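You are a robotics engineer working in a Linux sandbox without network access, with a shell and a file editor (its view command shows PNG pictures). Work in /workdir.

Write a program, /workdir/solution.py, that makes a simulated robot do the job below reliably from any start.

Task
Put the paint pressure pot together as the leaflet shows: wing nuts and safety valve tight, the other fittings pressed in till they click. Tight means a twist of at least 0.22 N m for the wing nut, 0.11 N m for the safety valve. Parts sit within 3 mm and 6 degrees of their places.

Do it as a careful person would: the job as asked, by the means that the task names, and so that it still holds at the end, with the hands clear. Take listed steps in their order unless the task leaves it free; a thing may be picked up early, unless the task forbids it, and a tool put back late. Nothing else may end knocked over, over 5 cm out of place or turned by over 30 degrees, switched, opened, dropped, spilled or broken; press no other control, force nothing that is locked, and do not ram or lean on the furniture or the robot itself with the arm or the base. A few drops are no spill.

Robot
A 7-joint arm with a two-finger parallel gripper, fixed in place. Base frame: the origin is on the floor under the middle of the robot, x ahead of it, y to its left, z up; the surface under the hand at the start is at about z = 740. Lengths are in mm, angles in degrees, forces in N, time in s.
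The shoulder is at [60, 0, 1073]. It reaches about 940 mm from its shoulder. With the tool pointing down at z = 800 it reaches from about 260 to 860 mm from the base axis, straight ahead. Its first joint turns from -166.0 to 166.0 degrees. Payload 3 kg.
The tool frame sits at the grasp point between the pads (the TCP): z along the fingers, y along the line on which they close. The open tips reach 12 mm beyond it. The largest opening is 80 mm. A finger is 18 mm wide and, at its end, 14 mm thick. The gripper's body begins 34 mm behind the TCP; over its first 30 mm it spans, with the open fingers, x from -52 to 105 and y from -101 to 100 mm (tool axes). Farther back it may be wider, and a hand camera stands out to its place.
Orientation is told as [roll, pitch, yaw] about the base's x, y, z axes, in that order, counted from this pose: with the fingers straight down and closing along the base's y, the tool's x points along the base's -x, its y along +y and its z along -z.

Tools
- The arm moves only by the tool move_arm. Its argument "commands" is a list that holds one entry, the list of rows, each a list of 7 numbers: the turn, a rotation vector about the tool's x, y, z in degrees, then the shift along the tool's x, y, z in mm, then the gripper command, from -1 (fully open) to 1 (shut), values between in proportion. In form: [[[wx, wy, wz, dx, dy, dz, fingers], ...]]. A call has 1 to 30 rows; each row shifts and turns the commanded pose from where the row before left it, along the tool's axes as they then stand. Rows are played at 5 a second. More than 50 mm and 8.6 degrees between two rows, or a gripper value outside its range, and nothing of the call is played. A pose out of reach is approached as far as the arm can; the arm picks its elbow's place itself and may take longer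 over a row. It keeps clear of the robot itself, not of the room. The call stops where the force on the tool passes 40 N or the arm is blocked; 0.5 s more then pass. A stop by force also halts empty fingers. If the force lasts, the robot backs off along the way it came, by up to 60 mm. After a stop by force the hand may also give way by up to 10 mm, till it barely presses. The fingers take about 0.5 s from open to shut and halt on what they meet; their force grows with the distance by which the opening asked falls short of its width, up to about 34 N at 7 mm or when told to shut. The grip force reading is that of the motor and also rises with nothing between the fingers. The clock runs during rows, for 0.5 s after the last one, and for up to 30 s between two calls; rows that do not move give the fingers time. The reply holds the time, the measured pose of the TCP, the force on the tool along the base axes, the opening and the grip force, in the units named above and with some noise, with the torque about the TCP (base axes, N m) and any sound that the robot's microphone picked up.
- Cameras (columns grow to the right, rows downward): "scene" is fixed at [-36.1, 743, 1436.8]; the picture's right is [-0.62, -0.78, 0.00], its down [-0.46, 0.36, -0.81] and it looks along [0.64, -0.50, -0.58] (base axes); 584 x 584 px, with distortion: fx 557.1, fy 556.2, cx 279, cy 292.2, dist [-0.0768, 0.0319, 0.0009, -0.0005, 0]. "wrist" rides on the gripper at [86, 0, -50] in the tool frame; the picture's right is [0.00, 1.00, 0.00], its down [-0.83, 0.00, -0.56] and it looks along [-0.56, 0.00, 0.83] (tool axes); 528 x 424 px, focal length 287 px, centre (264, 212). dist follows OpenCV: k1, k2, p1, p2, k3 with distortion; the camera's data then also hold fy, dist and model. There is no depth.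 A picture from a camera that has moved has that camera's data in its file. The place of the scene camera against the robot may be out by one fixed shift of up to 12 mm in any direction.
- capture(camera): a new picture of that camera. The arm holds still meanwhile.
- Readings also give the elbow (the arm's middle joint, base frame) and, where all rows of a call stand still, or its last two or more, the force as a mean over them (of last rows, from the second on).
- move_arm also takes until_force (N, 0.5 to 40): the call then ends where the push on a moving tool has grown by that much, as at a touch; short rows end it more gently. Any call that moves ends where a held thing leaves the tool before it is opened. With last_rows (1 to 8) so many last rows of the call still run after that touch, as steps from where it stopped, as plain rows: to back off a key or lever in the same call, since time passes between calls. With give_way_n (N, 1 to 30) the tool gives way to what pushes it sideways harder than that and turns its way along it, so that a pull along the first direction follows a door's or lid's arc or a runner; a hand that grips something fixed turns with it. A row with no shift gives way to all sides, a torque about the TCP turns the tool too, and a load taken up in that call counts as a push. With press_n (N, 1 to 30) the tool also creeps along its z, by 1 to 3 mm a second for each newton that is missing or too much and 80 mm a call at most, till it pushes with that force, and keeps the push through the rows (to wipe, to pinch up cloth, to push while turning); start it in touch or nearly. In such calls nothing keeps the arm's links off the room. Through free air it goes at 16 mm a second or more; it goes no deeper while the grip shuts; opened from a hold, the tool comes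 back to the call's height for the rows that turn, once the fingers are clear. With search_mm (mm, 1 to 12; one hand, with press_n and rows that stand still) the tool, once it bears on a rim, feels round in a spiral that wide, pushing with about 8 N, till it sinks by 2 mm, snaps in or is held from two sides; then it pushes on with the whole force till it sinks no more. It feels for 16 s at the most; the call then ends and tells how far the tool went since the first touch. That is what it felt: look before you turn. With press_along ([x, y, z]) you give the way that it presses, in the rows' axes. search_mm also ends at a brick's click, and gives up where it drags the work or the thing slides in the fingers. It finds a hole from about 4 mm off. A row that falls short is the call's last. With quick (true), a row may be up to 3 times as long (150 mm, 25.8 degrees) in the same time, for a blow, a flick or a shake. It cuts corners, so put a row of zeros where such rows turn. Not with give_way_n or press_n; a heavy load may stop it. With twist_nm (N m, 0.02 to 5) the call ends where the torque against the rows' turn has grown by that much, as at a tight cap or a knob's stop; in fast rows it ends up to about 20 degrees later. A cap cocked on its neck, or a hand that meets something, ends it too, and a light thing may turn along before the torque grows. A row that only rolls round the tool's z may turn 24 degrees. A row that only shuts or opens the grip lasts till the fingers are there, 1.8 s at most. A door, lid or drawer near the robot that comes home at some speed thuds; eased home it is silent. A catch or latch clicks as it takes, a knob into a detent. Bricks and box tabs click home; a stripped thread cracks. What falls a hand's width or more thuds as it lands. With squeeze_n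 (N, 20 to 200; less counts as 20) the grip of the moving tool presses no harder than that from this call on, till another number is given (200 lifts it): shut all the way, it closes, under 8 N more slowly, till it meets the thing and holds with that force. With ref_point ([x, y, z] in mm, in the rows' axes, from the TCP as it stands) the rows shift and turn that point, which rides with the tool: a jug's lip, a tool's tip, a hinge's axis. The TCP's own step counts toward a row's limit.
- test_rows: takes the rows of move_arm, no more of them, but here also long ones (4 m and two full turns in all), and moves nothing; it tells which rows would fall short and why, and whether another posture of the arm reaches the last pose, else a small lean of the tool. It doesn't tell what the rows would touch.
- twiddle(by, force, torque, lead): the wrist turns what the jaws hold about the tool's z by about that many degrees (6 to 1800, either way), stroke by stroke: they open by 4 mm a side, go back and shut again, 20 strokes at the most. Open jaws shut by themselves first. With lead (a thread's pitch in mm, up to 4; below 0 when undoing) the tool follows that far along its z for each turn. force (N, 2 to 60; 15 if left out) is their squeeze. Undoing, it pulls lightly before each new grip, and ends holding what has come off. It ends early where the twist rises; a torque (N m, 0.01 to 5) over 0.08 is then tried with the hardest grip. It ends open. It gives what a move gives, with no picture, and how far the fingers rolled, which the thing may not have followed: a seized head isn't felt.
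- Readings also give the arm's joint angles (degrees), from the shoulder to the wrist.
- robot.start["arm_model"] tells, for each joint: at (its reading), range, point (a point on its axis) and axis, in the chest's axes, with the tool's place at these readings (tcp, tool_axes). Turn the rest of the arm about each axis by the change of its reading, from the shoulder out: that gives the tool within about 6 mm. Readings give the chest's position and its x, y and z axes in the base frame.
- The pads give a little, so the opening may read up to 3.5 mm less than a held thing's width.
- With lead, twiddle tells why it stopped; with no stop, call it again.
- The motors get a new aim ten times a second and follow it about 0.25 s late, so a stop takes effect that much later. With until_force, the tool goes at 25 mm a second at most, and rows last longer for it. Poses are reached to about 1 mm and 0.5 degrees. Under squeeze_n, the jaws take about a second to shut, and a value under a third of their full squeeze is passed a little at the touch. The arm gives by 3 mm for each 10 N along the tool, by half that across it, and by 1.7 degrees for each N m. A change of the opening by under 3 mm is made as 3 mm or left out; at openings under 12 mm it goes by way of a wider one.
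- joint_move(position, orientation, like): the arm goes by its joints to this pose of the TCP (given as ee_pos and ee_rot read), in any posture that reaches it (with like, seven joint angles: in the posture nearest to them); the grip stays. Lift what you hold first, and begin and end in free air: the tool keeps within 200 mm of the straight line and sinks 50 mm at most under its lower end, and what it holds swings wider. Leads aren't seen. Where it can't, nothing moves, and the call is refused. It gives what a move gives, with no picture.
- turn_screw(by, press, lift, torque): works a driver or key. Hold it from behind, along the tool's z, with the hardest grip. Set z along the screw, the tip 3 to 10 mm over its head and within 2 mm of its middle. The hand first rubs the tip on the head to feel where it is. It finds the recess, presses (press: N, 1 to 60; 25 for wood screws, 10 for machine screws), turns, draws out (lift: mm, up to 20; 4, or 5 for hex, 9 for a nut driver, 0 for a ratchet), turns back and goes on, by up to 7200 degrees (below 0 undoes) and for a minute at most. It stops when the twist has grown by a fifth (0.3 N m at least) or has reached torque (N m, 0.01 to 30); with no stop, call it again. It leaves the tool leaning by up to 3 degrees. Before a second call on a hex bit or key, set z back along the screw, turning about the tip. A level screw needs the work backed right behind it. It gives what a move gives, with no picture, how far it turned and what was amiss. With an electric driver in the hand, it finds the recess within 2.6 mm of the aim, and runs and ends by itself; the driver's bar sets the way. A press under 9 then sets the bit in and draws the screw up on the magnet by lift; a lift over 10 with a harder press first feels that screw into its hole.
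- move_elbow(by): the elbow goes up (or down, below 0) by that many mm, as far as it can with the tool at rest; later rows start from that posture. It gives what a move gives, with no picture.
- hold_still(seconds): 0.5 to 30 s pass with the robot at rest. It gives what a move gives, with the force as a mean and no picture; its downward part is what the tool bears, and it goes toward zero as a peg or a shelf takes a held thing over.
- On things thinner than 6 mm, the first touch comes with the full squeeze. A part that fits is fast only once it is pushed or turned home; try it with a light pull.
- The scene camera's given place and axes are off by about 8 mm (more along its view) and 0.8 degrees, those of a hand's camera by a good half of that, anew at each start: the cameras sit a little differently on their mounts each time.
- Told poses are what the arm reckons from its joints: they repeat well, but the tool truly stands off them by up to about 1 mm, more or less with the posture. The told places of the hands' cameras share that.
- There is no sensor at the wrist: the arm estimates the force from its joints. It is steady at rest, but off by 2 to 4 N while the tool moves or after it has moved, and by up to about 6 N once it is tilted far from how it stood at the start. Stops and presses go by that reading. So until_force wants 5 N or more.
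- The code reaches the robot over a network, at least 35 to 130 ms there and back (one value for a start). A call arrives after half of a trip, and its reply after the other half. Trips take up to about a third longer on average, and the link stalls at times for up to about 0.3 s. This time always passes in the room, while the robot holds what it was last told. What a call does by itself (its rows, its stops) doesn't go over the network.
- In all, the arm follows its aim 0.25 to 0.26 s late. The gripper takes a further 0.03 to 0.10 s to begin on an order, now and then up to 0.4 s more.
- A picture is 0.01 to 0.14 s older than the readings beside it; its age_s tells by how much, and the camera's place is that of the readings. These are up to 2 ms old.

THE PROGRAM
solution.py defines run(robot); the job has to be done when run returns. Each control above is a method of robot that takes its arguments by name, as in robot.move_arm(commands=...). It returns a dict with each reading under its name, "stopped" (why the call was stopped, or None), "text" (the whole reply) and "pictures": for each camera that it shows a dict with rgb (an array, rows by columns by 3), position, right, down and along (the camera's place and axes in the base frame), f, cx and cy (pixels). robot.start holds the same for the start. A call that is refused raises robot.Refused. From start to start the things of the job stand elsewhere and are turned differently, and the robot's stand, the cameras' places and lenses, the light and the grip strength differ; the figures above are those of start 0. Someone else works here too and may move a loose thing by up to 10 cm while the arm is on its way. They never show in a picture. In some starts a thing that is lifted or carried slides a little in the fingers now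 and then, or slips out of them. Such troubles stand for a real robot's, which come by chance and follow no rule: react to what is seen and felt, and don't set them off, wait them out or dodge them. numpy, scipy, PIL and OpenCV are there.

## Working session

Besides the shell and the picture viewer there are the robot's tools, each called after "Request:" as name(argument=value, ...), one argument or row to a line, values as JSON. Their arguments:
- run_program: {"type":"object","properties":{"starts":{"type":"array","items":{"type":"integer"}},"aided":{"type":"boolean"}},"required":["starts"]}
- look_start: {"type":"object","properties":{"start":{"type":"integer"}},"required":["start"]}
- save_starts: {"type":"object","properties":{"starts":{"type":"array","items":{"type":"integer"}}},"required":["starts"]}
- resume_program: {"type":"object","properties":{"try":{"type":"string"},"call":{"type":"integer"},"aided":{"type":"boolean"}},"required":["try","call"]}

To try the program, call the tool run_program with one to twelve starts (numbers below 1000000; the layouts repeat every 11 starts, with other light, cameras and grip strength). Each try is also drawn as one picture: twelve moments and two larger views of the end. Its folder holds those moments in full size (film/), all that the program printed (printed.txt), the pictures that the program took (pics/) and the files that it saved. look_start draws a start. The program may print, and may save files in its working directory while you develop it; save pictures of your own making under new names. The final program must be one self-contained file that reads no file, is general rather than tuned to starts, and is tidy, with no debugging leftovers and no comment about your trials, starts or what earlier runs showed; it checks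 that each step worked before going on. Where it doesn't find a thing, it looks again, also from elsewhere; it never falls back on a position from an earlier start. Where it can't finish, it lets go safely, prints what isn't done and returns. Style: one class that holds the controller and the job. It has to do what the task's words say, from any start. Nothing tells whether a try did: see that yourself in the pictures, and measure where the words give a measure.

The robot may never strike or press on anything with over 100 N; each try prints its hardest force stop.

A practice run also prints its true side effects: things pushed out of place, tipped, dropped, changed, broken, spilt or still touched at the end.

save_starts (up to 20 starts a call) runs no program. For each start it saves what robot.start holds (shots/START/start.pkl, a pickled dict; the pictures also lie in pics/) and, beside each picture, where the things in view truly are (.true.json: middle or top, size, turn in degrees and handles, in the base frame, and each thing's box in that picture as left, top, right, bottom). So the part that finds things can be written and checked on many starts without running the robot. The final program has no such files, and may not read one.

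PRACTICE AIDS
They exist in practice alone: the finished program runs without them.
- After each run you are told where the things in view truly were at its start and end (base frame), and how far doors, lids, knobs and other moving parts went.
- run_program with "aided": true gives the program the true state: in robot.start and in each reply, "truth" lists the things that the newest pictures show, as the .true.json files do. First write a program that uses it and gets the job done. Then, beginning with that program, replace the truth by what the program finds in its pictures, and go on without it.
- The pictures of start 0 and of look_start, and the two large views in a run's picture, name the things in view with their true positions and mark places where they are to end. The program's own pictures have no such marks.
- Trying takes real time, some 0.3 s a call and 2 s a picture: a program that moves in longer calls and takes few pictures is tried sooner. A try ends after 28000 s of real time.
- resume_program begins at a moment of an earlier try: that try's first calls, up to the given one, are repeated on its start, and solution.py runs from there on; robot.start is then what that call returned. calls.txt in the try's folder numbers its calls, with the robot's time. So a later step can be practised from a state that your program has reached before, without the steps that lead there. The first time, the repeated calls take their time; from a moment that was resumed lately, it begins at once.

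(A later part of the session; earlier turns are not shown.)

```bash
cd /workdir && ls && wc -l src/* && cat mk.sh use.sh
```

```text
__pycache__
cal0.pkl
devhooks.py
devhooks0.py
devhooks_drop.py
devhooks_fall.py
devhooks_pinch.py
devtail.py
dv.py
ed.py
kin.py
lg.sh
lib0.py
m1.py
m2.py
m3.py
m4.py
meas.py
mk.sh
mock.py
mock2.py
mont.py
ortho.py
pics
resume.txt
runs
shapefit.py
shots
show.sh
solution.py
src
src_c4
src_c5
start0
sum.sh
t1.py
t10.py
t11.py
t12.py
t13.py
t14.py
t15.py
t16.py
t17.py
t18.py
t19.py
t2.py
t20.py
t3.py
t4.py
t5.py
t6.py
t7.py
t8.py
t9.py
truth.py
use.sh
x1.py
  221 src/a_geo.py
  141 src/b_parts.py
  298 src/c_vision.py
  160 src/d_arm.py
  151 src/e_see.py
  410 src/f_job.py
 1381 total
#!/bin/sh
cd /workdir; cat src/[a-f]_*.py > solution.py
if [ "$1" = dev ]; then python3 - <<'P'
t=open('/workdir/devtail.py').read().replace("exec(open('/workdir/devhooks.py').read())",open('/workdir/devhooks.py').read())
open('/workdir/solution.py','a').write(t)
P
fi
python3 -m py_compile solution.py
#!/bin/sh
# use.sh HOOKFILE : build dev solution with that hook file
python3 - "$1" <<'Q'
import sys
t=open('/workdir/'+sys.argv[1]).read().replace("exec(open('/workdir/devhooks0.py').read())",open('/workdir/devhooks0.py').read())
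open('/workdir/devhooks.py','w').write(t)
Q
/workdir/mk.sh dev
```

```bash
cd /workdir && cat src/a_geo* src/b_parts*
```

```text
"""Assembles the paint pressure pot in the order of its leaflet.

Things are found by fitting their known shapes to the edges in the hand camera's pictures.
Poses are 4 x 4 matrices in the robot's base frame; lengths are in mm, angles in degrees.
"""
from contextlib import suppress
from functools import lru_cache
from itertools import combinations, product
from types import SimpleNamespace as Record

import cv2
import numpy as np
from scipy.spatial.transform import Rotation

# ---------------------------------------------------------------- poses

UP = np.array([0.0, 0.0, 1.0])
FINGERS_DOWN = np.diag([-1.0, 1.0, -1.0, 1.0])
inverse = np.linalg.inv
norm = np.linalg.norm


def frame(x=0.0, y=0.0, z=0.0, yaw=0.0, pitch=0.0, roll=0.0):
    pose = np.eye(4)
    pose[:3, :3] = Rotation.from_euler("xyz", [roll, pitch, yaw], degrees=True).as_matrix()
    pose[:3, 3] = x, y, z
    return pose


def place(pose, points):
    return np.asarray(points, float) @ pose[:3, :3].T + pose[:3, 3]


def shifted(pose, by):
    pose = pose.copy()
    pose[:3, 3] += by
    return pose


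def turned(pose, rotation_vector, about=None):
    """The pose turned by a rotation vector (base axes) about a point, by default its origin."""
    about = pose[:3, 3] if about is None else np.asarray(about, float)
    turn = np.eye(4)
    turn[:3, :3] = Rotation.from_rotvec(rotation_vector, degrees=True).as_matrix()
    turn[:3, 3] = about - turn[:3, :3] @ about
    return turn @ pose


def turn_of(matrix):
    return Rotation.from_matrix(matrix[:3, :3]).as_rotvec(degrees=True)


def swing(start, end):
    """The shortest rotation vector that takes one direction to another."""
    axis = np.cross(start, end)
    return axis / max(norm(axis), 1e-9) * np.degrees(np.arctan2(norm(axis), np.dot(start, end)))


def tilt(pose):
    return float(np.degrees(np.arccos(np.clip(pose[2, 2], -1, 1))))


def heading(vector):
    return float(np.degrees(np.arctan2(vector[1], vector[0])))


def apart(a, b):
    return float(norm(a[:3, 3] - b[:3, 3]))


def wrapped(angle, period=360.0):
    return (angle + period / 2) % period - period / 2


def raised_to(pose, z):
    return shifted(pose, UP * (z - pose[2, 3]))


def levelled(pose):
    return turned(pose, swing(pose[:3, 2], UP))


def mean_pose(poses):
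    mean = shifted(np.eye(4), np.mean([pose[:3, 3] for pose in poses], 0))
    mean[:3, :3] = Rotation.from_matrix([pose[:3, :3] for pose in poses]).mean().as_matrix()
    return mean


# ---------------------------------------------------------------- shapes


def ring(radius, count):
    angle = np.arange(count) * 2 * np.pi / count
    return radius * np.stack([np.cos(angle), np.sin(angle)], 1)


def at_height(outline, z):
    return np.column_stack([outline, np.full(len(outline), float(z))])


def line_points(starts, ends, spacing):
    """Points at about that spacing along straight lines, with their tangents."""
    lengths = norm(ends - starts, axis=1)
    counts = np.round(lengths / spacing).astype(int)
    line = np.repeat(np.arange(len(counts)), counts)
    share = (np.arange(len(line)) - (np.cumsum(counts) - counts)[line] + 0.5) / counts[line]
    run = (ends - starts)[line]
    return starts[line] + share[:, None] * run, run / lengths[line, None]


def make_solid(skin, smooth=False, **form):
    middle = (skin.min(0) + skin.max(0)) / 2
    return Record(skin=skin, middle=middle, size=norm(skin - middle, axis=1).max(), smooth=smooth, **form)


def cylinder(radius, z0, z1, at=(0, 0), bore=0.0, top=None, smooth=False):
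    """A round solid along z. With top, its radius runs to that value. Of a smooth one only the outline shows."""
    radii = radius, radius if top is None else top
    skin = [at_height(ring(r, 8 + int(1.5 * r)) + at, z)
            for r, z in np.linspace((radii[0], z0), (radii[1], z1), 2 + int((z1 - z0) / 12))]
    return make_solid(np.vstack(skin), smooth, round=True, radii=radii, z=(z0, z1), at=np.array(at, float), bore=bore)


def prism(outline, z0, z1, axes=(0, 1, 2)):
    """A convex outline drawn out from z0 to z1. axes tells which column is x, y and z."""
    low, high = (at_height(np.array(outline, float), z)[:, list(axes)] for z in (z0, z1))
    onward = np.roll(low, -1, 0)
    normals = np.vstack([np.cross(onward - low, high - low), high[:2] - low[:2]])
    anchors = np.vstack([low, low[0], high[0]])
    normals *= (np.sign(((anchors - (low + high).mean(0) / 2) * normals).sum(1)) / norm(normals, axis=1))[:, None]
    starts, ends = np.vstack([low, high, low]), np.vstack([onward, np.roll(high, -1, 0), high])
    return make_solid(np.vstack([low, high, line_points(starts, ends, 5)[0]]), round=False, normals=normals,
                      offsets=(normals * anchors).sum(1), starts=starts, ends=ends)


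def box(x0, x1, y0, y1, z0, z1):
    return prism([(x0, y0), (x1, y0), (x1, y1), (x0, y1)], z0, z1)


def hexagon(radius, z0, z1, at=(0, 0)):
    return prism(ring(radius, 6) + at, z0, z1)


def solid_edges(solid, eye, spacing):
    """Points and tangents along a solid's edges and along its outline as seen from the eye."""
    if not solid.round:
        return [line_points(solid.starts, solid.ends, spacing)]
    found = []
    for radius, z in [*zip(solid.radii, solid.z), *((solid.bore, z) for z in solid.z if solid.bore)]:
        unit = ring(1.0, max(6, int(2 * np.pi * radius / spacing)))
        found.append((at_height(radius * unit + solid.at, z), at_height(unit[:, ::-1] * (-1, 1), 0)))
    to_eye = eye[:2] - solid.at
    slope = (solid.radii[1] - solid.radii[0]) / (solid.z[1] - solid.z[0])
    cosine = (solid.radii[0] + slope * (eye[2] - solid.z[0])) / max(norm(to_eye), 1e-6)
    if abs(cosine) < 1:
        angle = np.arctan2(to_eye[1], to_eye[0]) + np.arccos(cosine) * np.array([-1, 1])
        unit = np.stack([np.cos(angle), np.sin(angle)], 1)
        found.append(line_points(*(at_height(r * unit + solid.at, z) for r, z in zip(solid.radii, solid.z)), spacing))
    return found


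def within_radius(start, run, radius, growth):
    """The stretch of each ray (start + t * run) that lies within radius + t * growth of the z axis."""
    a = (run[:, :2] ** 2).sum(1) - growth ** 2
    b = (start[:, :2] * run[:, :2]).sum(1) - radius * growth
    a = np.where(np.abs(a) < 1e-9, 1e-9, a)
    root = np.sqrt(np.maximum(b * b - a * ((start[:, :2] ** 2).sum(1) - radius ** 2), 0))
    first, last = (-b - root) / a, (-b + root) / a
    steep = a < 0
    return (np.where(steep & (growth < 0), -np.inf, first), np.where(steep & (growth > 0), np.inf, last))


def hidden(solids, points, eye, skin=0.2):
    """Which points have one of the solids between them and the eye."""
    run = eye - points
    run[np.abs(run) < 1e-9] = 1e-9
    blocked = np.zeros(len(points), bool)
    for solid in solids:
        if solid.round:
            start = points - (*solid.at, 0)
            ends = (np.array([solid.z[0] + skin, solid.z[1] - skin]) - start[:, 2:]) / run[:, 2:]
            slope = (solid.radii[1] - solid.radii[0]) / (solid.z[1] - solid.z[0])
            radius = solid.radii[0] - skin + slope * (start[:, 2] - solid.z[0])
            first, last = within_radius(start, run, radius, slope * run[:, 2])
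            first, last = np.maximum(first, ends.min(1)).clip(min=0), np.minimum(last, ends.max(1)).clip(max=1)
            inside = first < last
            if solid.bore:
                opens, closes = within_radius(start, run, solid.bore + skin, np.zeros(len(run)))
                inside &= (first < opens) | (last > closes)
        else:
            rate = run @ solid.normals.T + 1e-12
            reach = (solid.offsets - skin - points @ solid.normals.T) / rate
            inside = np.where(rate < 0, reach, 0).max(1).clip(min=0) < np.where(rate > 0, reach, 1).min(1).clip(max=1)
        blocked |= inside
    return blocked


def outside(solid, points):
    """How far at least each point lies outside a solid."""
    if not solid.round:
        return (points @ solid.normals.T - solid.offsets).max(1)
    radius, z = norm(points[:, :2] - solid.at, axis=1), points[:, 2]
    inner = solid.bore - radius if solid.bore else z - np.inf
    return np.max([radius - max(solid.radii), inner, solid.z[0] - z, z - solid.z[1]], axis=0)


def touches(bodies, others, margin):
    """Whether any of the bodies, given as (shape, pose), comes within the margin of one of the others."""
    for (shape, pose), (other, other_pose) in product(bodies, others):
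        there = inverse(other_pose) @ pose
        middles, sizes = place(there, [solid.middle for solid in shape]), np.array([solid.size for solid in shape])
        for obstacle in other:
            for index in np.flatnonzero(outside(obstacle, middles) - sizes < margin):
                if (outside(obstacle, place(there, shape[index].skin)).min() < margin
                        or outside(shape[index], place(inverse(there), obstacle.skin)).min() < margin):
                    return True
    return False


def skin_of(shape):
    return np.vstack([solid.skin for solid in shape])


# ---------------------------------------------------------------- the parts, each from its base up

STUDS = [(-58.7, 58.7), (58.7, -58.7), (-58.7, -58.7), (58.7, 58.7)]
WING = np.array([(8.3, 2.4), (17.2, 6.9), (21.2, 15.2), (19.6, 22.1), (13, 22.2), (8.3, 13.2)])

SHAPES = {
    "pot": [cylinder(62.8, 0, 133, bore=59.8), cylinder(95, 125, 130, bore=62.6), cylinder(62, 0, 5),
            *(cylinder(3.9, 130, 157, at) for at in STUDS)],
    "liner": [cylinder(56.4, 0, 122.3, bore=53.2)],
    "gasket": [cylinder(75.9, 0, 5, bore=64.5)],
    "lid": [cylinder(95.2, 0, 5.8), cylinder(14, 6, 35.6, bore=5.9), cylinder(10.8, 6, 23.4, (0, -50), bore=5),
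            cylinder(11.6, 6, 17.6, (0, 45.8), bore=5.2), hexagon(10.4, 6, 18.3, (-50, 0)),
            cylinder(4.8, 18.2, 18.3, (-50, 0)), *(cylinder(4.2, 5.7, 5.8, at) for at in STUDS)],
    "nut": [cylinder(8.4, 0, 12.4, bore=4.1), *(prism(WING * (side, 1), -1.8, 1.8, (0, 2, 1)) for side in (1, -1))],
    "valve": [hexagon(12.4, 11, 24.8), cylinder(5, 2, 11), cylinder(7.8, 24.8, 39.6), cylinder(3, 39.6, 44.8),
              cylinder(5.8, 44.8, 47.8)],
    "tube": [cylinder(10.8, 134.7, 150.6), cylinder(4.7, 0, 134.7), cylinder(6.1, 150.6, 163.8),
             cylinder(6.5, 163.8, 171, top=5.4)],
    "gauge": [cylinder(20.8, 24.4, 41.7), cylinder(5, 0, 24.4), cylinder(18.2, 42.2, 42.3)],
    "regulator": [cylinder(18.1, 17.5, 39.8, smooth=True), cylinder(15.2, 14, 17.5, top=18.1, smooth=True),
                  cylinder(18.1, 39.8, 44.4, top=15, smooth=True), cylinder(15, 30, 50), cylinder(5.2, 0, 14),
                  cylinder(5, 50, 59.2), cylinder(5, 59.2, 62.2, top=3)],
    "knob": [cylinder(15.6, 0, 20.2)],
}


def handling(width, grip, seat, on="lid", spare=20.0, wall=0.0, entry=12.0, stop=0.0):
    """How a part is taken and where it goes.

    The jaws come with spare room (below 0: they spread inside it) and hold it at the opening width, at the height
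    grip over its base, and on its wall if that radius is given. Its seat is told from the base of the part that it
    goes on. It first meets that part entry above its seat, and is let go stop above it.
    """
    return Record(width=width, grip=grip, seat=seat, on=on, spare=spare, wall=wall, entry=entry, stop=stop,
                  shut=0.0 if spare > 0 else 80.0)


LEAFLET = [("liner", handling(77.5, 121, (0, 0, 5), "pot", spare=-24, entry=128, stop=1)),
           ("gasket", handling(11, 13, (0, 0, 130), "pot", wall=70.2, entry=3, stop=2.6)),
           ("lid", handling(28, 26, (0, 0, 135), "pot", spare=14, entry=22)),
           *(("nut", handling(16.5, 16, (*stud, 141), "pot", entry=16, stop=8)) for stud in STUDS),
           ("valve", handling(22.5, 25.4, (-50, 0, 8), entry=10.5, stop=5)),
           ("tube", handling(21.5, 151, (0, 45.8, -117), entry=134.5)),
           ("gauge", handling(41, 36, (0, -50, 10), entry=13)),
           ("regulator", handling(35.5, 35, (0, 0, 21.7), entry=14)),
           ("knob", handling(31, 18, (0, 0, 50.8), "regulator"))]
PUSH_FITS = ("tube", "gauge", "regulator", "knob")

# The jaws work at height over the seat, between the openings shut and open. They fit at phase from the part's x axis
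# and again every period degrees, and turn by lag before the part follows. It goes down in about travel degrees.
# A stroke ends at the twist stop (N m); the twist that is enough is twice the one asked for.
SCREWS = {"nut": Record(height=20.5, shut=20, open=52, phase=0, period=180, lag=37, travel=2200, stop=0.55, enough=0.44),
          "valve": Record(height=27, shut=0, open=34, phase=30, period=60, lag=0, travel=1150, stop=0.35, enough=0.22)}

# The board that the kit lies on and what stands round it, from the middle of the pot's foot.
BOARD_HEIGHT = 752.0
BOARD = [box(-215, 145, -450, 450, -12, 0), box(-175, -125, -195, -145, 0, 60), box(-175, -125, -395, -200, 0, 20)]
STANDS = [*(box(-38, 118, y - 4, y + 4, 0, 12) for y in (-238, -162)),
          *(box(-82, 112, y - 4, y + 4, 0, 12) for y in (192.5, 287.5)),
          *(cylinder(3.3, 0, 13, (-170, y)) for y in (180, 250, 320, 390)),
          box(-81, 81, -10, 10, 0, 14), box(-10, 10, -81, 81, 0, 14)]
ROOM = [box(-255, 595, -600, 600, -40, -12), box(-255, 595, -620, -600, -12, 600), box(175, 400, -50, 560, -12, 260)]
BENCH = [*BOARD, *SHAPES["pot"], cylinder(95, 12, 18, (15, 240)), cylinder(76.3, 12, 17, (40, -200), 64.2)]
ELBOW_ROOM = [cylinder(38, 4, 45), cylinder(112, 45, 150)]
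HOLDERS = {"gasket": (40, -200, 12), "lid": (15, 240, 12), "valve": (-150, -370, 9), "tube": (-150, -170, 0),
           "gauge": (-150, -305, 6), "regulator": (-150, -235, 6)}

# The ways in which a part can lie: how far it is tipped over, and how far rolled about its own axis.
LYING = {"nut": [(90, 0), (90, -25), (90, 25), (124, 0)], "valve": [(94, 0), (94, 30)],
         "gauge": [(90, 0), (58, 0)], "regulator": [(90, 0)], "knob": [(90, 0)]}


# Colours: the black and the red part show little green; two others have the middle of their brass at these heights.
MOST_GREEN = {"regulator": 0.42, "knob": 0.65}
BRASS = {"valve": 23, "tube": 149}


def middle_of(kind):
    skin = skin_of(SHAPES[kind])
    return (skin.min(0) + skin.max(0)) / 2


def is_large(kind):
    return SHAPES[kind][0].size > 50


def standing(part):
    return tilt(part.pose) < 45


def sits_right(kind, off):
    """Whether a part that shows at this pose, told from its seat, is home. Large parts are measured more finely."""
    if is_large(kind):
        return norm(off[:2, 3]) < 2.5 and off[2, 3] + 70 * np.sin(np.radians(tilt(off))) < 1.8
    return norm(off[:2, 3]) < 3 and off[2, 3] < 2.5 and tilt(off) < 6


def resting_poses(kind, lying):
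    """The poses in which a part stands, or lies, on level ground, with its middle over the origin."""
    yaws = {"nut": range(0, 180, 15), "lid": range(0, 360, 10), "valve": (0, 20, 40)}.get(kind, (0,))
    turns = [frame(yaw=yaw) for yaw in yaws]
    if kind == "knob":
        turns += [frame(yaw=yaw, roll=25) for yaw in range(0, 360, 60)]
    if lying:
        turns = [frame(yaw=yaw, roll=over) @ frame(yaw=roll) for yaw in range(0, 360, 15) for over, roll in LYING[kind]]
    poses = [shifted(turn, (*-place(turn, middle_of(kind))[:2], -place(turn, skin_of(SHAPES[kind]))[:, 2].min()))
             for turn in turns]
    return poses + [shifted(pose, UP * 12) for pose in poses if kind in ("gasket", "lid")]


def ground_under(board, points):
    """The height of what lies under each point: the closed pot, a holder, the board or the table; else NaN."""
    flat = place(inverse(board), points) * (1, 1, 0)
    floors = [cylinder(95, 0, 141), *BOARD[::-1], ROOM[0]]
    over = [outside(solid, flat + UP * solid.middle[2]) <= 0 for solid in floors]
    return board[2, 3] + np.select(over, [solid.skin[:, 2].max() for solid in floors], np.nan)


# ---------------------------------------------------------------- the hand, in the tool's axes

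FINGERTIP = 12.3
REACH = 708.0
UPPER_ARM, FOREARM, FOREARM_CRANK = 326.6, 392.8, 12.1
PALM = [prism([(-24, -31), (24, -31), (35, -100), (-35, -100)], -105, 105, (0, 2, 1)),
        box(-56, 110, -22, 22, -95, -52), box(70, 110, -22, 22, -52, -41), cylinder(50, -210, -100)]
WRIST = [cylinder(68, -68, 68)]


@lru_cache(maxsize=None)
def fingers(width, short=0.0):
    pad = np.array([(0, FINGERTIP - short), (13.5, FINGERTIP - short), (15, -9), (0, -9)])
    shank = np.array([(0, -9), (15, -9), (28, -36), (8, -36)])
    return [prism((outline + (width / 2, 0)) * (side, 1), -10, 10, (2, 0, 1))
            for outline in (pad, shank) for side in (1, -1)]


def pointing(x=0.0, y=0.0, z=0.0, yaw=0.0, lean=0.0):
    """A tool pose with the fingers down; a positive lean about the closing axis lifts the camera."""
    return frame(x, y, z, yaw, lean) @ FINGERS_DOWN
```

```bash
cd /workdir && cat src/c_vision* src/d_arm*
```

```text
# ---------------------------------------------------------------- pictures


def make_view(picture, screens=()):
    """A picture with its edges. screens are (shape, pose) pairs that always stand in its way."""
    rgb, focal = picture["rgb"], picture["f"]
    if picture.get("dist") is not None:
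        lens = np.array([[focal, 0, picture["cx"]], [0, picture.get("fy", focal), picture["cy"]], [0, 0, 1]])
        ideal = lens.copy()
        ideal[1, 1] = focal
        rgb = cv2.undistort(rgb, lens, np.array(picture["dist"], float), None, ideal)
    told = np.eye(4)
    left, _, right = np.linalg.svd(np.array([picture[axis] for axis in ("right", "down", "along")]).T)
    told[:3, :3], told[:3, 3] = left @ right, picture["position"]
    tone = cv2.GaussianBlur(np.sqrt(rgb.astype(np.float32) + 4), (0, 0), 0.8)
    dx, dy = cv2.Sobel(tone, cv2.CV_32F, 1, 0) / 8, cv2.Sobel(tone, cv2.CV_32F, 0, 1) / 8
    grain = float(np.median(np.sqrt((dx ** 2 + dy ** 2).sum(2))))
    return Record(rgb=rgb, focal=focal, centre=np.array([picture["cx"], picture["cy"]]) - 0.5,
                  size=np.array(rgb.shape[1::-1]), told=told, pose=told, dx=dx, dy=dy,
                  faint=max(0.12, 2.5 * grain), screens=list(screens), maps={})


def project(view, points):
    local = (points - view.pose[:3, 3]) @ view.pose[:3, :3]
    depth = np.maximum(local[..., 2:], 1.0)
    return view.focal * local[..., :2] / depth + view.centre, depth[..., 0]


def in_picture(view, pixels, border=3):
    return ((pixels > border) & (pixels < view.size - 1 - border)).all(-1)


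def in_sight(view, points, others=()):
    seen = in_picture(view, project(view, points)[0])
    for shape, pose in [*view.screens, *others]:
        back = inverse(pose)
        seen[seen] = ~hidden(shape, place(back, points[seen]), place(back, view.pose[:3, 3]))
    return seen


def contour(view, shape, pose, others=(), gap=4.0):
    """The edge points of a shape that show in a view, about gap pixels apart.

    Gives the points, their normals in the picture, and the share that nothing else hides.
    """
    eye = place(inverse(pose), view.pose[:3, 3])
    spacing = gap * norm(eye - shape[0].middle) / view.focal
    edges = [(points, tangents, points + solid.smooth * (points - eye))
             for solid in shape for points, tangents in solid_edges(solid, eye, spacing)]
    points, tangents, probes = (np.vstack(column) for column in zip(*edges))
    front = ~hidden(shape, probes, eye)
    points, tangents = place(pose, points[front]), tangents[front] @ pose[:3, :3].T
    seen = in_sight(view, points, others)
    points, tangents = points[seen], tangents[seen]
    run = (project(view, points + 0.1 * tangents)[0] - project(view, points)[0]) * 10 * spacing / gap
    length = norm(run, axis=1)
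    long = length > 0.25
    return points[long], (run[:, ::-1] * (1, -1))[long] / length[long, None], seen.mean() if len(seen) else 0.0


def nearest_edges(view, pixels, normals, span):
    """How far along its normal each pixel's best edge lies, within span, and how clear it is (0 to 1)."""
    steps = np.arange(-span - 0.5, span + 0.6, 0.5)
    spots = (pixels[:, None] + steps[:, None] * normals[:, None]).astype(np.float32)
    dx, dy = (cv2.remap(d, spots[..., 0], spots[..., 1], cv2.INTER_CUBIC) for d in (view.dx, view.dy))
    nx, ny = normals.T[:, :, None, None]
    across, along = norm(dx * nx + dy * ny, axis=2), norm(dx * ny - dy * nx, axis=2)
    before, middle, after = across[:, :-2], across[:, 1:-1], across[:, 2:]
    strength = np.maximum(across - 1.5 * along, 0)[:, 1:-1] * ((middle >= before) & (middle > after))
    clear = strength ** 2 / (strength ** 2 + view.faint ** 2)
    merit = strength / (strength + 3 * view.faint) * np.exp(-0.5 * (steps[1:-1] / span) ** 2)
    best = np.arange(len(pixels)), merit.argmax(1)
    between = 0.25 * (before - after)[best] / np.minimum((before + after - 2 * middle)[best], -1e-6)
    return steps[1:-1][best[1]] + between.clip(-0.25, 0.25), clear[best]


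def edge_equations(view, shape, pose, others, span):
    """Weighted equations that pull a shape's edges onto the picture's: points, slopes and misses."""
    points, normals, _ = contour(view, shape, pose, others, gap=3.0)
    if len(points) < 5:
        return np.zeros((0, 3)), np.zeros((0, 3)), np.zeros(0), np.zeros(0)
    pixels, depth = project(view, points)
    miss, clear = nearest_edges(view, pixels, normals, span)
    slope = np.column_stack([view.focal * normals, -(normals * (pixels - view.centre)).sum(1)]) / depth[:, None]
    return points, slope @ view.pose[:3, :3].T, miss, clear


def motion_rows(points, slope, about):
    """How the edges move in the picture as a body shifts (mm) and turns (degrees) about a point."""
    return np.hstack([slope, np.radians(np.cross(points - about, slope))])


def robust_step(rows, miss, clear, span, doubt, drift):
    """The change of the unknowns that best meets the edges, held back by doubt about their drift."""
    step = np.zeros(rows.shape[1])
    stiffness = 1 / np.asarray(doubt, float) ** 2
    for scale in (span, span / 2, span / 4):
        weight = clear / (1 + ((miss - rows @ step) / max(scale, 0.35)) ** 2) / max(1.0, span / 2) ** 2
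        step = np.linalg.solve(rows.T @ (rows * weight[:, None]) + np.diag(stiffness),
                               rows.T @ (weight * miss) - stiffness * drift)
    return step


def fit(views, shape, pose, doubt, others=(), spans=(5, 3, 2, 1.5, 1.5), axes=None):
    """The pose near the given one at which the shape best meets the views' edges.

    doubt tells how far the pose may be out: along each of the axes, then about each of them. These are given as a
    pose; by default they are the base's axes, drawn through the shape's middle.
    """
    axes = frame(*place(pose, shape[0].middle)) if axes is None else axes
    drift, pivot, axes = np.zeros(6), axes[:3, 3], np.kron(np.eye(2), axes[:3, :3])
    for span in spans:
        points, slope, miss, clear = (np.concatenate(column) for column in
                                      zip(*(edge_equations(view, shape, pose, others, span) for view in views)))
        step = robust_step(motion_rows(points, slope, pivot) @ axes, miss, clear, span, doubt, drift)
        pose, drift = shifted(turned(pose, (axes @ step)[3:], pivot), (axes @ step)[:3]), drift + step
    return pose


def fit_mount(views, shape, poses):
    """How the camera sits off its told place, from the poses at which one upright thing showed in several views.

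    Gives that offset and the thing's pose; the views are corrected.
    """
    pose = levelled(raised_to(mean_pose(poses), BOARD_HEIGHT))
    mount = mean_pose([inverse(view.told) @ pose @ inverse(seen) @ view.pose for view, seen in zip(views, poses)])
    for span in (4, 3, 2, 1.5, 1.5):
        equations = []
        for view in views:
            view.pose = view.told @ mount
            points, slope, miss, clear = edge_equations(view, shape, pose, (), span)
            camera = -motion_rows(points, slope, view.pose[:3, 3]) @ np.kron(np.eye(2), view.pose[:3, :3])
            equations.append((np.hstack([camera, motion_rows(points, slope, pose[:3, 3])[:, (0, 1, 5)]]), miss, clear))
        step = robust_step(*(np.concatenate(column) for column in zip(*equations)), span, [10] * 9, np.zeros(9))
        mount = mount @ shifted(turned(np.eye(4), step[3:6]), step[:3])
        pose = shifted(turned(pose, UP * step[8]), (*step[6:8], 0))
    for view in views:
        view.pose = view.told @ mount
    return mount, pose


def support(view, shape, pose, others=()):
    """The share of a shape's visible edges that the picture bears out, and the share that is visible."""
    points, normals, visible = contour(view, shape, pose, others, gap=2.0)
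    if len(points) < 12:
        return 0.0, 0.0
    miss, clear = nearest_edges(view, project(view, points)[0], normals, 1.5)
    return float((clear * np.exp(-0.5 * (miss / 0.9) ** 2)).mean()), visible


def edge_maps(view, slack):
    """For eight edge directions, how well each pixel lies on such an edge, within slack pixels."""
    if slack not in view.maps:
        xx, xy, yy = (view.dx ** 2).sum(2), (view.dx * view.dy).sum(2), (view.dy ** 2).sum(2)
        power, direction = np.hypot(xx - yy, 2 * xy), np.arctan2(2 * xy, xx - yy)
        clear = power / (power + (2 * view.faint) ** 2)
        disc = cv2.getStructuringElement(cv2.MORPH_ELLIPSE, (2 * slack - 1,) * 2)
        maps = np.array([cv2.GaussianBlur(cv2.dilate(
            clear * np.maximum(np.cos(direction - k * np.pi / 4), 0).astype(np.float32) ** 2, disc), (0, 0), slack / 2)
            for k in range(8)])
        view.maps[slack] = maps - 0.6 * maps.mean(0)
    return view.maps[slack]


def slide(view, shape, pose, shifts, others=(), slack=2, gap=5.0):
    """Tries a pose at each of the shifts; gives the best match and that pose."""
    points, normals, visible = contour(view, shape, pose, others, gap)
    if len(points) < 10 or visible < 0.25:
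        return -1.0, pose
    keep = slice(None, None, 1 + len(points) // 150)
    direction = np.round(np.arctan2(normals[keep, 1], normals[keep, 0]) * 8 / np.pi).astype(int) % 8
    pixels = np.round(project(view, points[keep] + shifts[:, None])[0]).astype(int).clip(0, view.size - 1)
    match = edge_maps(view, slack)[direction, pixels[..., 1], pixels[..., 0]].mean(1)
    return float(match.max()), shifted(pose, shifts[match.argmax()])


def grid(reach, step):
    line = np.arange(-int(reach / step), int(reach / step) + 1) * step
    return at_height(np.stack(np.meshgrid(line, line), -1).reshape(-1, 2), 0)


def credit(views, shape, pose, others):
    """How well the views that show a shape bear it out, from 0 to 1; the nearer ones count more."""
    scores, visible = np.array([support(view, shape, pose, others) for view in views]).T
    weights = visible ** 2 / np.array([apart(view.pose, pose) for view in views]) ** 2
    return float(scores @ weights / weights.sum()) if visible.max() > 0.3 else 0.0


def without(view, others):
    """A copy of a view with the edges of known things wiped out."""
    keep = np.ones(view.dx.shape[:2], np.uint8)
    for shape, pose in others:
        for pixel in project(view, contour(view, shape, pose, others, gap=2.0)[0])[0]:
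            cv2.circle(keep, pixel.round().astype(int).tolist(), 2, 0, -1)
    return Record(**{**vars(view), "dx": view.dx * keep[..., None], "dy": view.dy * keep[..., None], "maps": {}})


def busy_ranges(view, points, size, others):
    """How far from the camera each point is; infinite where it is hidden or nothing shows round it."""
    pixels, depth = project(view, points)
    shown = in_sight(view, points, others) & in_picture(view, pixels, 12)
    if shown.any():
        window = int(2 * size * view.focal / np.median(depth[shown])) + 1
        busy = cv2.blur(edge_maps(view, 3).max(0), (window, window)) * window
        shown[shown] = busy[tuple(pixels[shown].astype(int).T[::-1])] > 3
    return np.where(shown, norm(points - view.pose[:3, 3], axis=1), np.inf)


def greenness(view, shape, pose):
    """How much green a shape's body shows, as a share of what the light parts of the picture do."""
    body = place(pose, shape[0].middle + 0.92 * (shape[0].skin - shape[0].middle))
    columns, rows = project(view, body)[0].round().astype(int).clip(0, view.size - 1).T
    return np.median(view.rgb[rows, columns, 1]) / np.percentile(view.rgb[..., 1], 80)


def best_of(found, count=None):
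    return sorted(found, key=lambda pair: -pair[0])[:count]


def resting_matches(views, kind, poses, board, centre, reach, others):
    """Rough matches, as (match, pose), of a part that rests in one of the poses within reach of a point."""
    shape, middle = SHAPES[kind], place(poses[0], middle_of(kind))
    size = norm(skin_of(shape) - middle_of(kind), axis=1).max()
    step = (6 if size > 50 else 3.3) * np.clip(min(norm(view.pose[:3, 3] - centre) for view in views) / 300, 0.6, 1)
    spots = grid(reach, step) + centre
    spots[:, 2] = ground_under(board, spots)
    spots = spots[np.isfinite(spots[:, 2]) & (place(inverse(board), spots)[:, 0] < 200)]
    ranges = np.array([busy_ranges(view, spots + middle, size, others) for view in views])
    shown = np.isfinite(ranges.min(0))
    tiles = np.column_stack([ranges.argmin(0), spots[:, :2] // (16 * step)]).astype(int)[shown]
    matches = []
    for tile in np.unique(tiles, axis=0):
        group = spots[shown][(tiles == tile).all(1)]
        spot = group[norm(group - group.mean(0), axis=1).argmin()]
        matches += best_of((slide(views[tile[0]], shape, shifted(pose, spot), group - spot, slack=3)
                            for pose in poses), 2)
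    return matches


def brass_spots(views):
    """The points in space at which two views show a patch of brass, which has far less blue than wood."""
    rays, spots = [], []
    for view in views:
        _, green, blue = cv2.GaussianBlur(view.rgb.astype(np.float32) + 6, (0, 0), 1.2).transpose(2, 0, 1)
        brass = blue / green < 0.65 * np.percentile(blue / green, 10)
        _, _, patches, middles = cv2.connectedComponentsWithStats(brass.astype(np.uint8))
        ways = at_height((middles[1:][patches[1:, cv2.CC_STAT_AREA] > 40] - view.centre) / view.focal, 1)
        rays += [(view.pose[:3, 3], way) for way in ways @ view.pose[:3, :3].T]
    for (eye, way), (other_eye, other_way) in combinations(rays, 2):
        depths = np.linalg.lstsq(np.column_stack([way, -other_way]), other_eye - eye, rcond=None)[0]
        ends = np.array([eye + depths[0] * way, other_eye + depths[1] * other_way])
        if depths.min() > 60 and norm(ends[0] - ends[1]) < 8 and all(norm(ends.mean(0) - spot) > 6 for spot in spots):
            spots.append(ends.mean(0))
    return [spot for spot in spots if -15 < spot[2] - BOARD_HEIGHT < 250]


def brass_matches(views, kind, others):
    """Rough matches of a part with a brass head, however it leans."""
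    turns = [frame(yaw=yaw, roll=over) @ frame(z=-BRASS[kind]) for over in range(0, 121, 8)
             for yaw in np.linspace(0, 360, 1 + int(44 * np.sin(np.radians(over))), endpoint=False)]
    matches = []
    for spot in brass_spots(views):
        if not any(outside(solid, place(inverse(pose), [spot]))[0] < 2 for shape, pose in others for solid in shape):
            for view in views:
                if in_sight(view, spot[None], others)[0]:
                    shifts = grid(4, 2) @ view.pose[:3, :3].T
                    matches += best_of((slide(view, SHAPES[kind], shifted(turn, spot), shifts, slack=3)
                                        for turn in turns), 2)
    return matches


def refine(views, kind, pose, others):
    """Fits a part from a rough match. Gives (credit, pose)."""
    shape = SHAPES[kind]
    near = [view for view in views if contour(view, shape, pose, others)[2] > 0.3] or views
    pose = fit(near, shape, pose, (5, 5, 2, 4, 4, 10), others, spans=(6, 4, 3))
    pose = fit(near, shape, pose, (5, 5, 5, 10, 10, 10), others, spans=(4, 3, 2, 1.5, 1.5))
    visible = max(contour(view, shape, pose, others)[2] for view in near)
    too_light = min(greenness(view, shape, pose) for view in near) > MOST_GREEN.get(kind, np.inf)
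    return credit(near, shape, pose, others) * min(1, visible / 0.8) * (0.5 if too_light else 1), pose


def find_bench(view, shoulder):
    """The board's pose from a wide view of the room, or None if the board doesn't show."""
    tries = []
    for spot in grid(900, 210) + (*shoulder[:2], BOARD_HEIGHT):
        if 350 < norm((spot - shoulder)[:2]) < 1000 and in_picture(view, project(view, spot)[0]):
            for yaw in heading(spot - shoulder) + np.arange(-72, 73, 4):
                tries.append(slide(view, BENCH, frame(*spot, yaw), grid(100, 10), slack=4, gap=12))
    fits = [fit([view], BENCH, pose, (15, 15, 15, 1, 1, 3), spans=(10, 8, 5, 3, 2, 2))
            for _, pose in best_of(tries, 8)]
    scores = [support(view, BENCH, pose)[0] for pose in fits]
    if not fits or max(scores) < 0.4:
        return None
    pose = fits[int(np.argmax(scores))]
    return frame(*pose[:2, 3], BOARD_HEIGHT, heading(pose[:3, 0]))


# ---------------------------------------------------------------- the controller and the job


class PotAssembly:
    """Drives the arm and puts the pot together. A step that goes wrong raises RuntimeError and is tried anew."""

    def __init__(self, robot):
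        self.robot = robot
        self.clicked = False
        self.note(robot.start)
        self.shoulder = np.add(robot.start["chest position"], robot.start["arm_model"]["point"][0])
        self.camera = inverse(self.tool) @ make_view(robot.start["pictures"]["wrist"]).told
        self.mount = np.eye(4)
        self.width = 80.0
        self.board = None
        self.surveys = 0
        self.bare_spots = []
        self.pot = Record(kind="pot", pose=None)
        self.parts = [Record(kind=kind, pose=None, last_seen=None, placed=False, done=False, turned=0.0, **vars(how))
                      for kind, how in LEAFLET]
        self.held = self.hold = None

    # ------------------------------------------------------------ moving

    def note(self, reply):
        self.reply = reply
        self.opening = reply["opening"]
        self.clicked |= any(sound in str(reply.get("heard")) for sound in ("snap", "click"))
        self.tool = frame(*reply["ee_pos"], *reply["ee_rot"][::-1]) @ FINGERS_DOWN

    def rows(self, poses):
        steps = [inverse(start) @ end for start, end in zip([self.tool, *poses], poses)]
        return [[float(value) for value in (*turn_of(step), *step[:3, 3], 1 - self.width / 40)] for step in steps]

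    def play(self, poses, **options):
        """Goes through the poses, one to a row. Tells whether it got to the end."""
        for first in range(0, len(poses), 29):
            self.note(self.robot.move_arm(commands=[self.rows(poses[first:first + 29])], **options))
            if self.held and abs(self.opening - self.held.shut) < 0.9:
                lost, self.held = self.held, None
                lost.pose, lost.last_seen = None, place(self.tool @ self.hold, middle_of(lost.kind))
                raise RuntimeError(f"the {lost.kind} slipped out of the fingers")
            if self.reply["stopped"]:
                return False
        return True

    def roll(self, angle, pace=23.0, **options):
        """Sets the fingers, then turns the tool about its own axis: clockwise from above for a positive angle."""
        count, grip = 1 + int(abs(angle) / pace), 1 - self.width / 40
        rows = [[0, 0, float(step), 0, 0, 0, grip] for step in [0] + [angle / count] * count]
        self.note(self.robot.move_arm(commands=[rows], **options))

    def azimuth(self, pose):
        return heading(pose[:3, 3] - self.shoulder)

    def posture(self, pose):
        """A tool pose as its place, its lean (a rotation vector) and the wrist's turn from straight ahead."""
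        lean = swing(-UP, pose[:3, 2])
        twist = heading(-turned(pose, -lean)[:3, 0]) - self.azimuth(pose)
        return np.array([*pose[:3, 3], *lean, wrapped(twist - 45) + 45])

    def pose_of(self, posture):
        yaw = posture[6] + heading(posture[:3] - self.shoulder)
        return turned(pointing(*posture[:3], yaw), posture[3:6])

    def line(self, start, end, pace=40.0):
        """The rows' poses of a straight move, with the wrist turning the way that its range allows."""
        first, last = self.posture(start), self.posture(end)
        turn = norm(last[3:6] - first[3:6]) + abs(last[6] - first[6])
        turn += 1.4 * abs(wrapped(self.azimuth(end) - self.azimuth(start)))
        count = 1 + int(max(apart(start, end) / pace, turn / 8))
        return [self.pose_of(posture) for posture in np.linspace(first, last, count + 1)[1:]]

    def wrist(self, pose):
        back = place(pose, (0, 0, -207))
        inward = place(inverse(pose), self.shoulder)[:2]
        return shifted(pose, back - pose[:3, 3] + pose[:3, :2] @ (88 * inward / norm(inward)))

    def in_reach(self, pose):
        """Whether the arm is long enough for a pose, and the wrist need neither turn too far nor bend backwards."""
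        arm = self.wrist(pose)[:3, 3] - self.shoulder
        span, posture = norm(arm), self.posture(pose)
        if span > REACH or abs(posture[6] - 45) > 152 or norm(posture[3:6]) > 58:
            return False
        slope = np.arccos((span ** 2 + FOREARM ** 2 - UPPER_ARM ** 2) / (2 * span * FOREARM)) - np.arcsin(arm[2] / span)
        forearm = frame(yaw=heading(arm), pitch=np.degrees(slope) + FOREARM_CRANK)
        return pose[:3, 2] @ forearm[:3, 2] < -0.05

    def drawn_in(self, pose):
        """The pose, moved towards the robot as far as the arm's length asks."""
        while norm(self.wrist(pose)[:3, 3] - self.shoulder) > REACH:
            pose = shifted(pose, -5 * frame(yaw=self.azimuth(pose))[:3, 0])
        return pose

    def bodies(self, *left_out):
        """The (shape, pose) of everything on the bench, but for what is held or left out."""
        things = [thing for thing in (self.pot, *self.parts)
                  if thing.pose is not None and not any(thing is other for other in (self.held, *left_out))]
        return [(BOARD + STANDS + ROOM, self.board), *((SHAPES[thing.kind], thing.pose) for thing in things)]

    def hand(self, pose, width, short=0.0):
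        wrist = self.wrist(pose)
        to_elbow = self.shoulder + 300 * UP - wrist[:3, 3]
        forearm = shifted(wrist, 110 * to_elbow / norm(to_elbow))
        return [(fingers(round(width), short) + PALM, pose), (WRIST, wrist), (WRIST, forearm)]

    def has_room(self, pose, width, margin, *left_out):
        """Whether the hand fits there with that margin all round; only the fingertips may come nearer."""
        return not touches(self.hand(pose, width, margin), self.bodies(*left_out), margin)

    def load(self, pose):
        return [(SHAPES[self.held.kind], pose @ self.hold)] if self.held else []

    def move(self, *goals, pace=40.0):
        """Straight moves through free air."""
        poses = [pose for start, end in zip([self.tool, *goals], goals) for pose in self.line(start, end, pace)]
        if not self.play(poses + poses[-1:]):
            raise RuntimeError(f"the arm was stopped: {self.reply['stopped']}")
        if apart(self.tool, goals[-1]) > 8:
            raise RuntimeError("the arm fell short")

    def unwind(self):
        """Where the elbow has wandered to the side, swings the arm back to its plain posture, high over the bench."""
        if abs(self.reply["joint angles"][2]) > 60:
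            azimuth = self.azimuth(self.pot.pose)
            home = self.overhead(place(frame(*self.shoulder, azimuth), (520, 0, 0)), 1150, 45)
            self.play(self.line(self.tool, self.drawn_in(raised_to(self.tool, 1150))))
            self.note(self.robot.joint_move(position=home[:3, 3].tolist(), orientation=[0, 0, azimuth + 45],
                                            like=[azimuth, -5, 0, 115, 0, 70, -45]))

    def settle(self, goal, pace=40.0):
        """Moves to a pose in free air and takes out what the joints' friction leaves, at the foot of what is held."""
        foot = self.hold if self.held else np.eye(4)
        for _ in range(4):
            if apart(self.tool @ foot, goal @ foot) < 0.7 and norm(turn_of(inverse(self.tool) @ goal)) < 0.8:
                break
            self.move(goal, pace=pace)

    def clear(self, pose):
        """Whether the hand, with what it holds, passes there well clear of everything."""
        return not touches(self.hand(pose, self.opening) + self.load(pose), self.bodies(), 15)

    def travel(self, goal):
        """Goes up, across and down to a pose, high enough to pass over all that is on the way."""
        self.unwind()
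        for height in np.arange(max(self.tool[2, 3], goal[2, 3]), 1200, 20):
            up, over = (self.drawn_in(raised_to(pose, height)) for pose in (self.tool, goal))
            if all(self.clear(pose) for pose in self.line(up, over, 25)[:-1]):
                break
        self.move(up, over, goal)

    def creep(self, goal, pace=2.5, force=9):
        """Moves slowly to a pose. Tells whether it got there without meeting anything."""
        return self.play(self.line(self.tool, goal, pace), until_force=force)

    def set_fingers(self, width):
        self.width = float(np.clip(width, 0, 80))
        self.play([self.tool])
```

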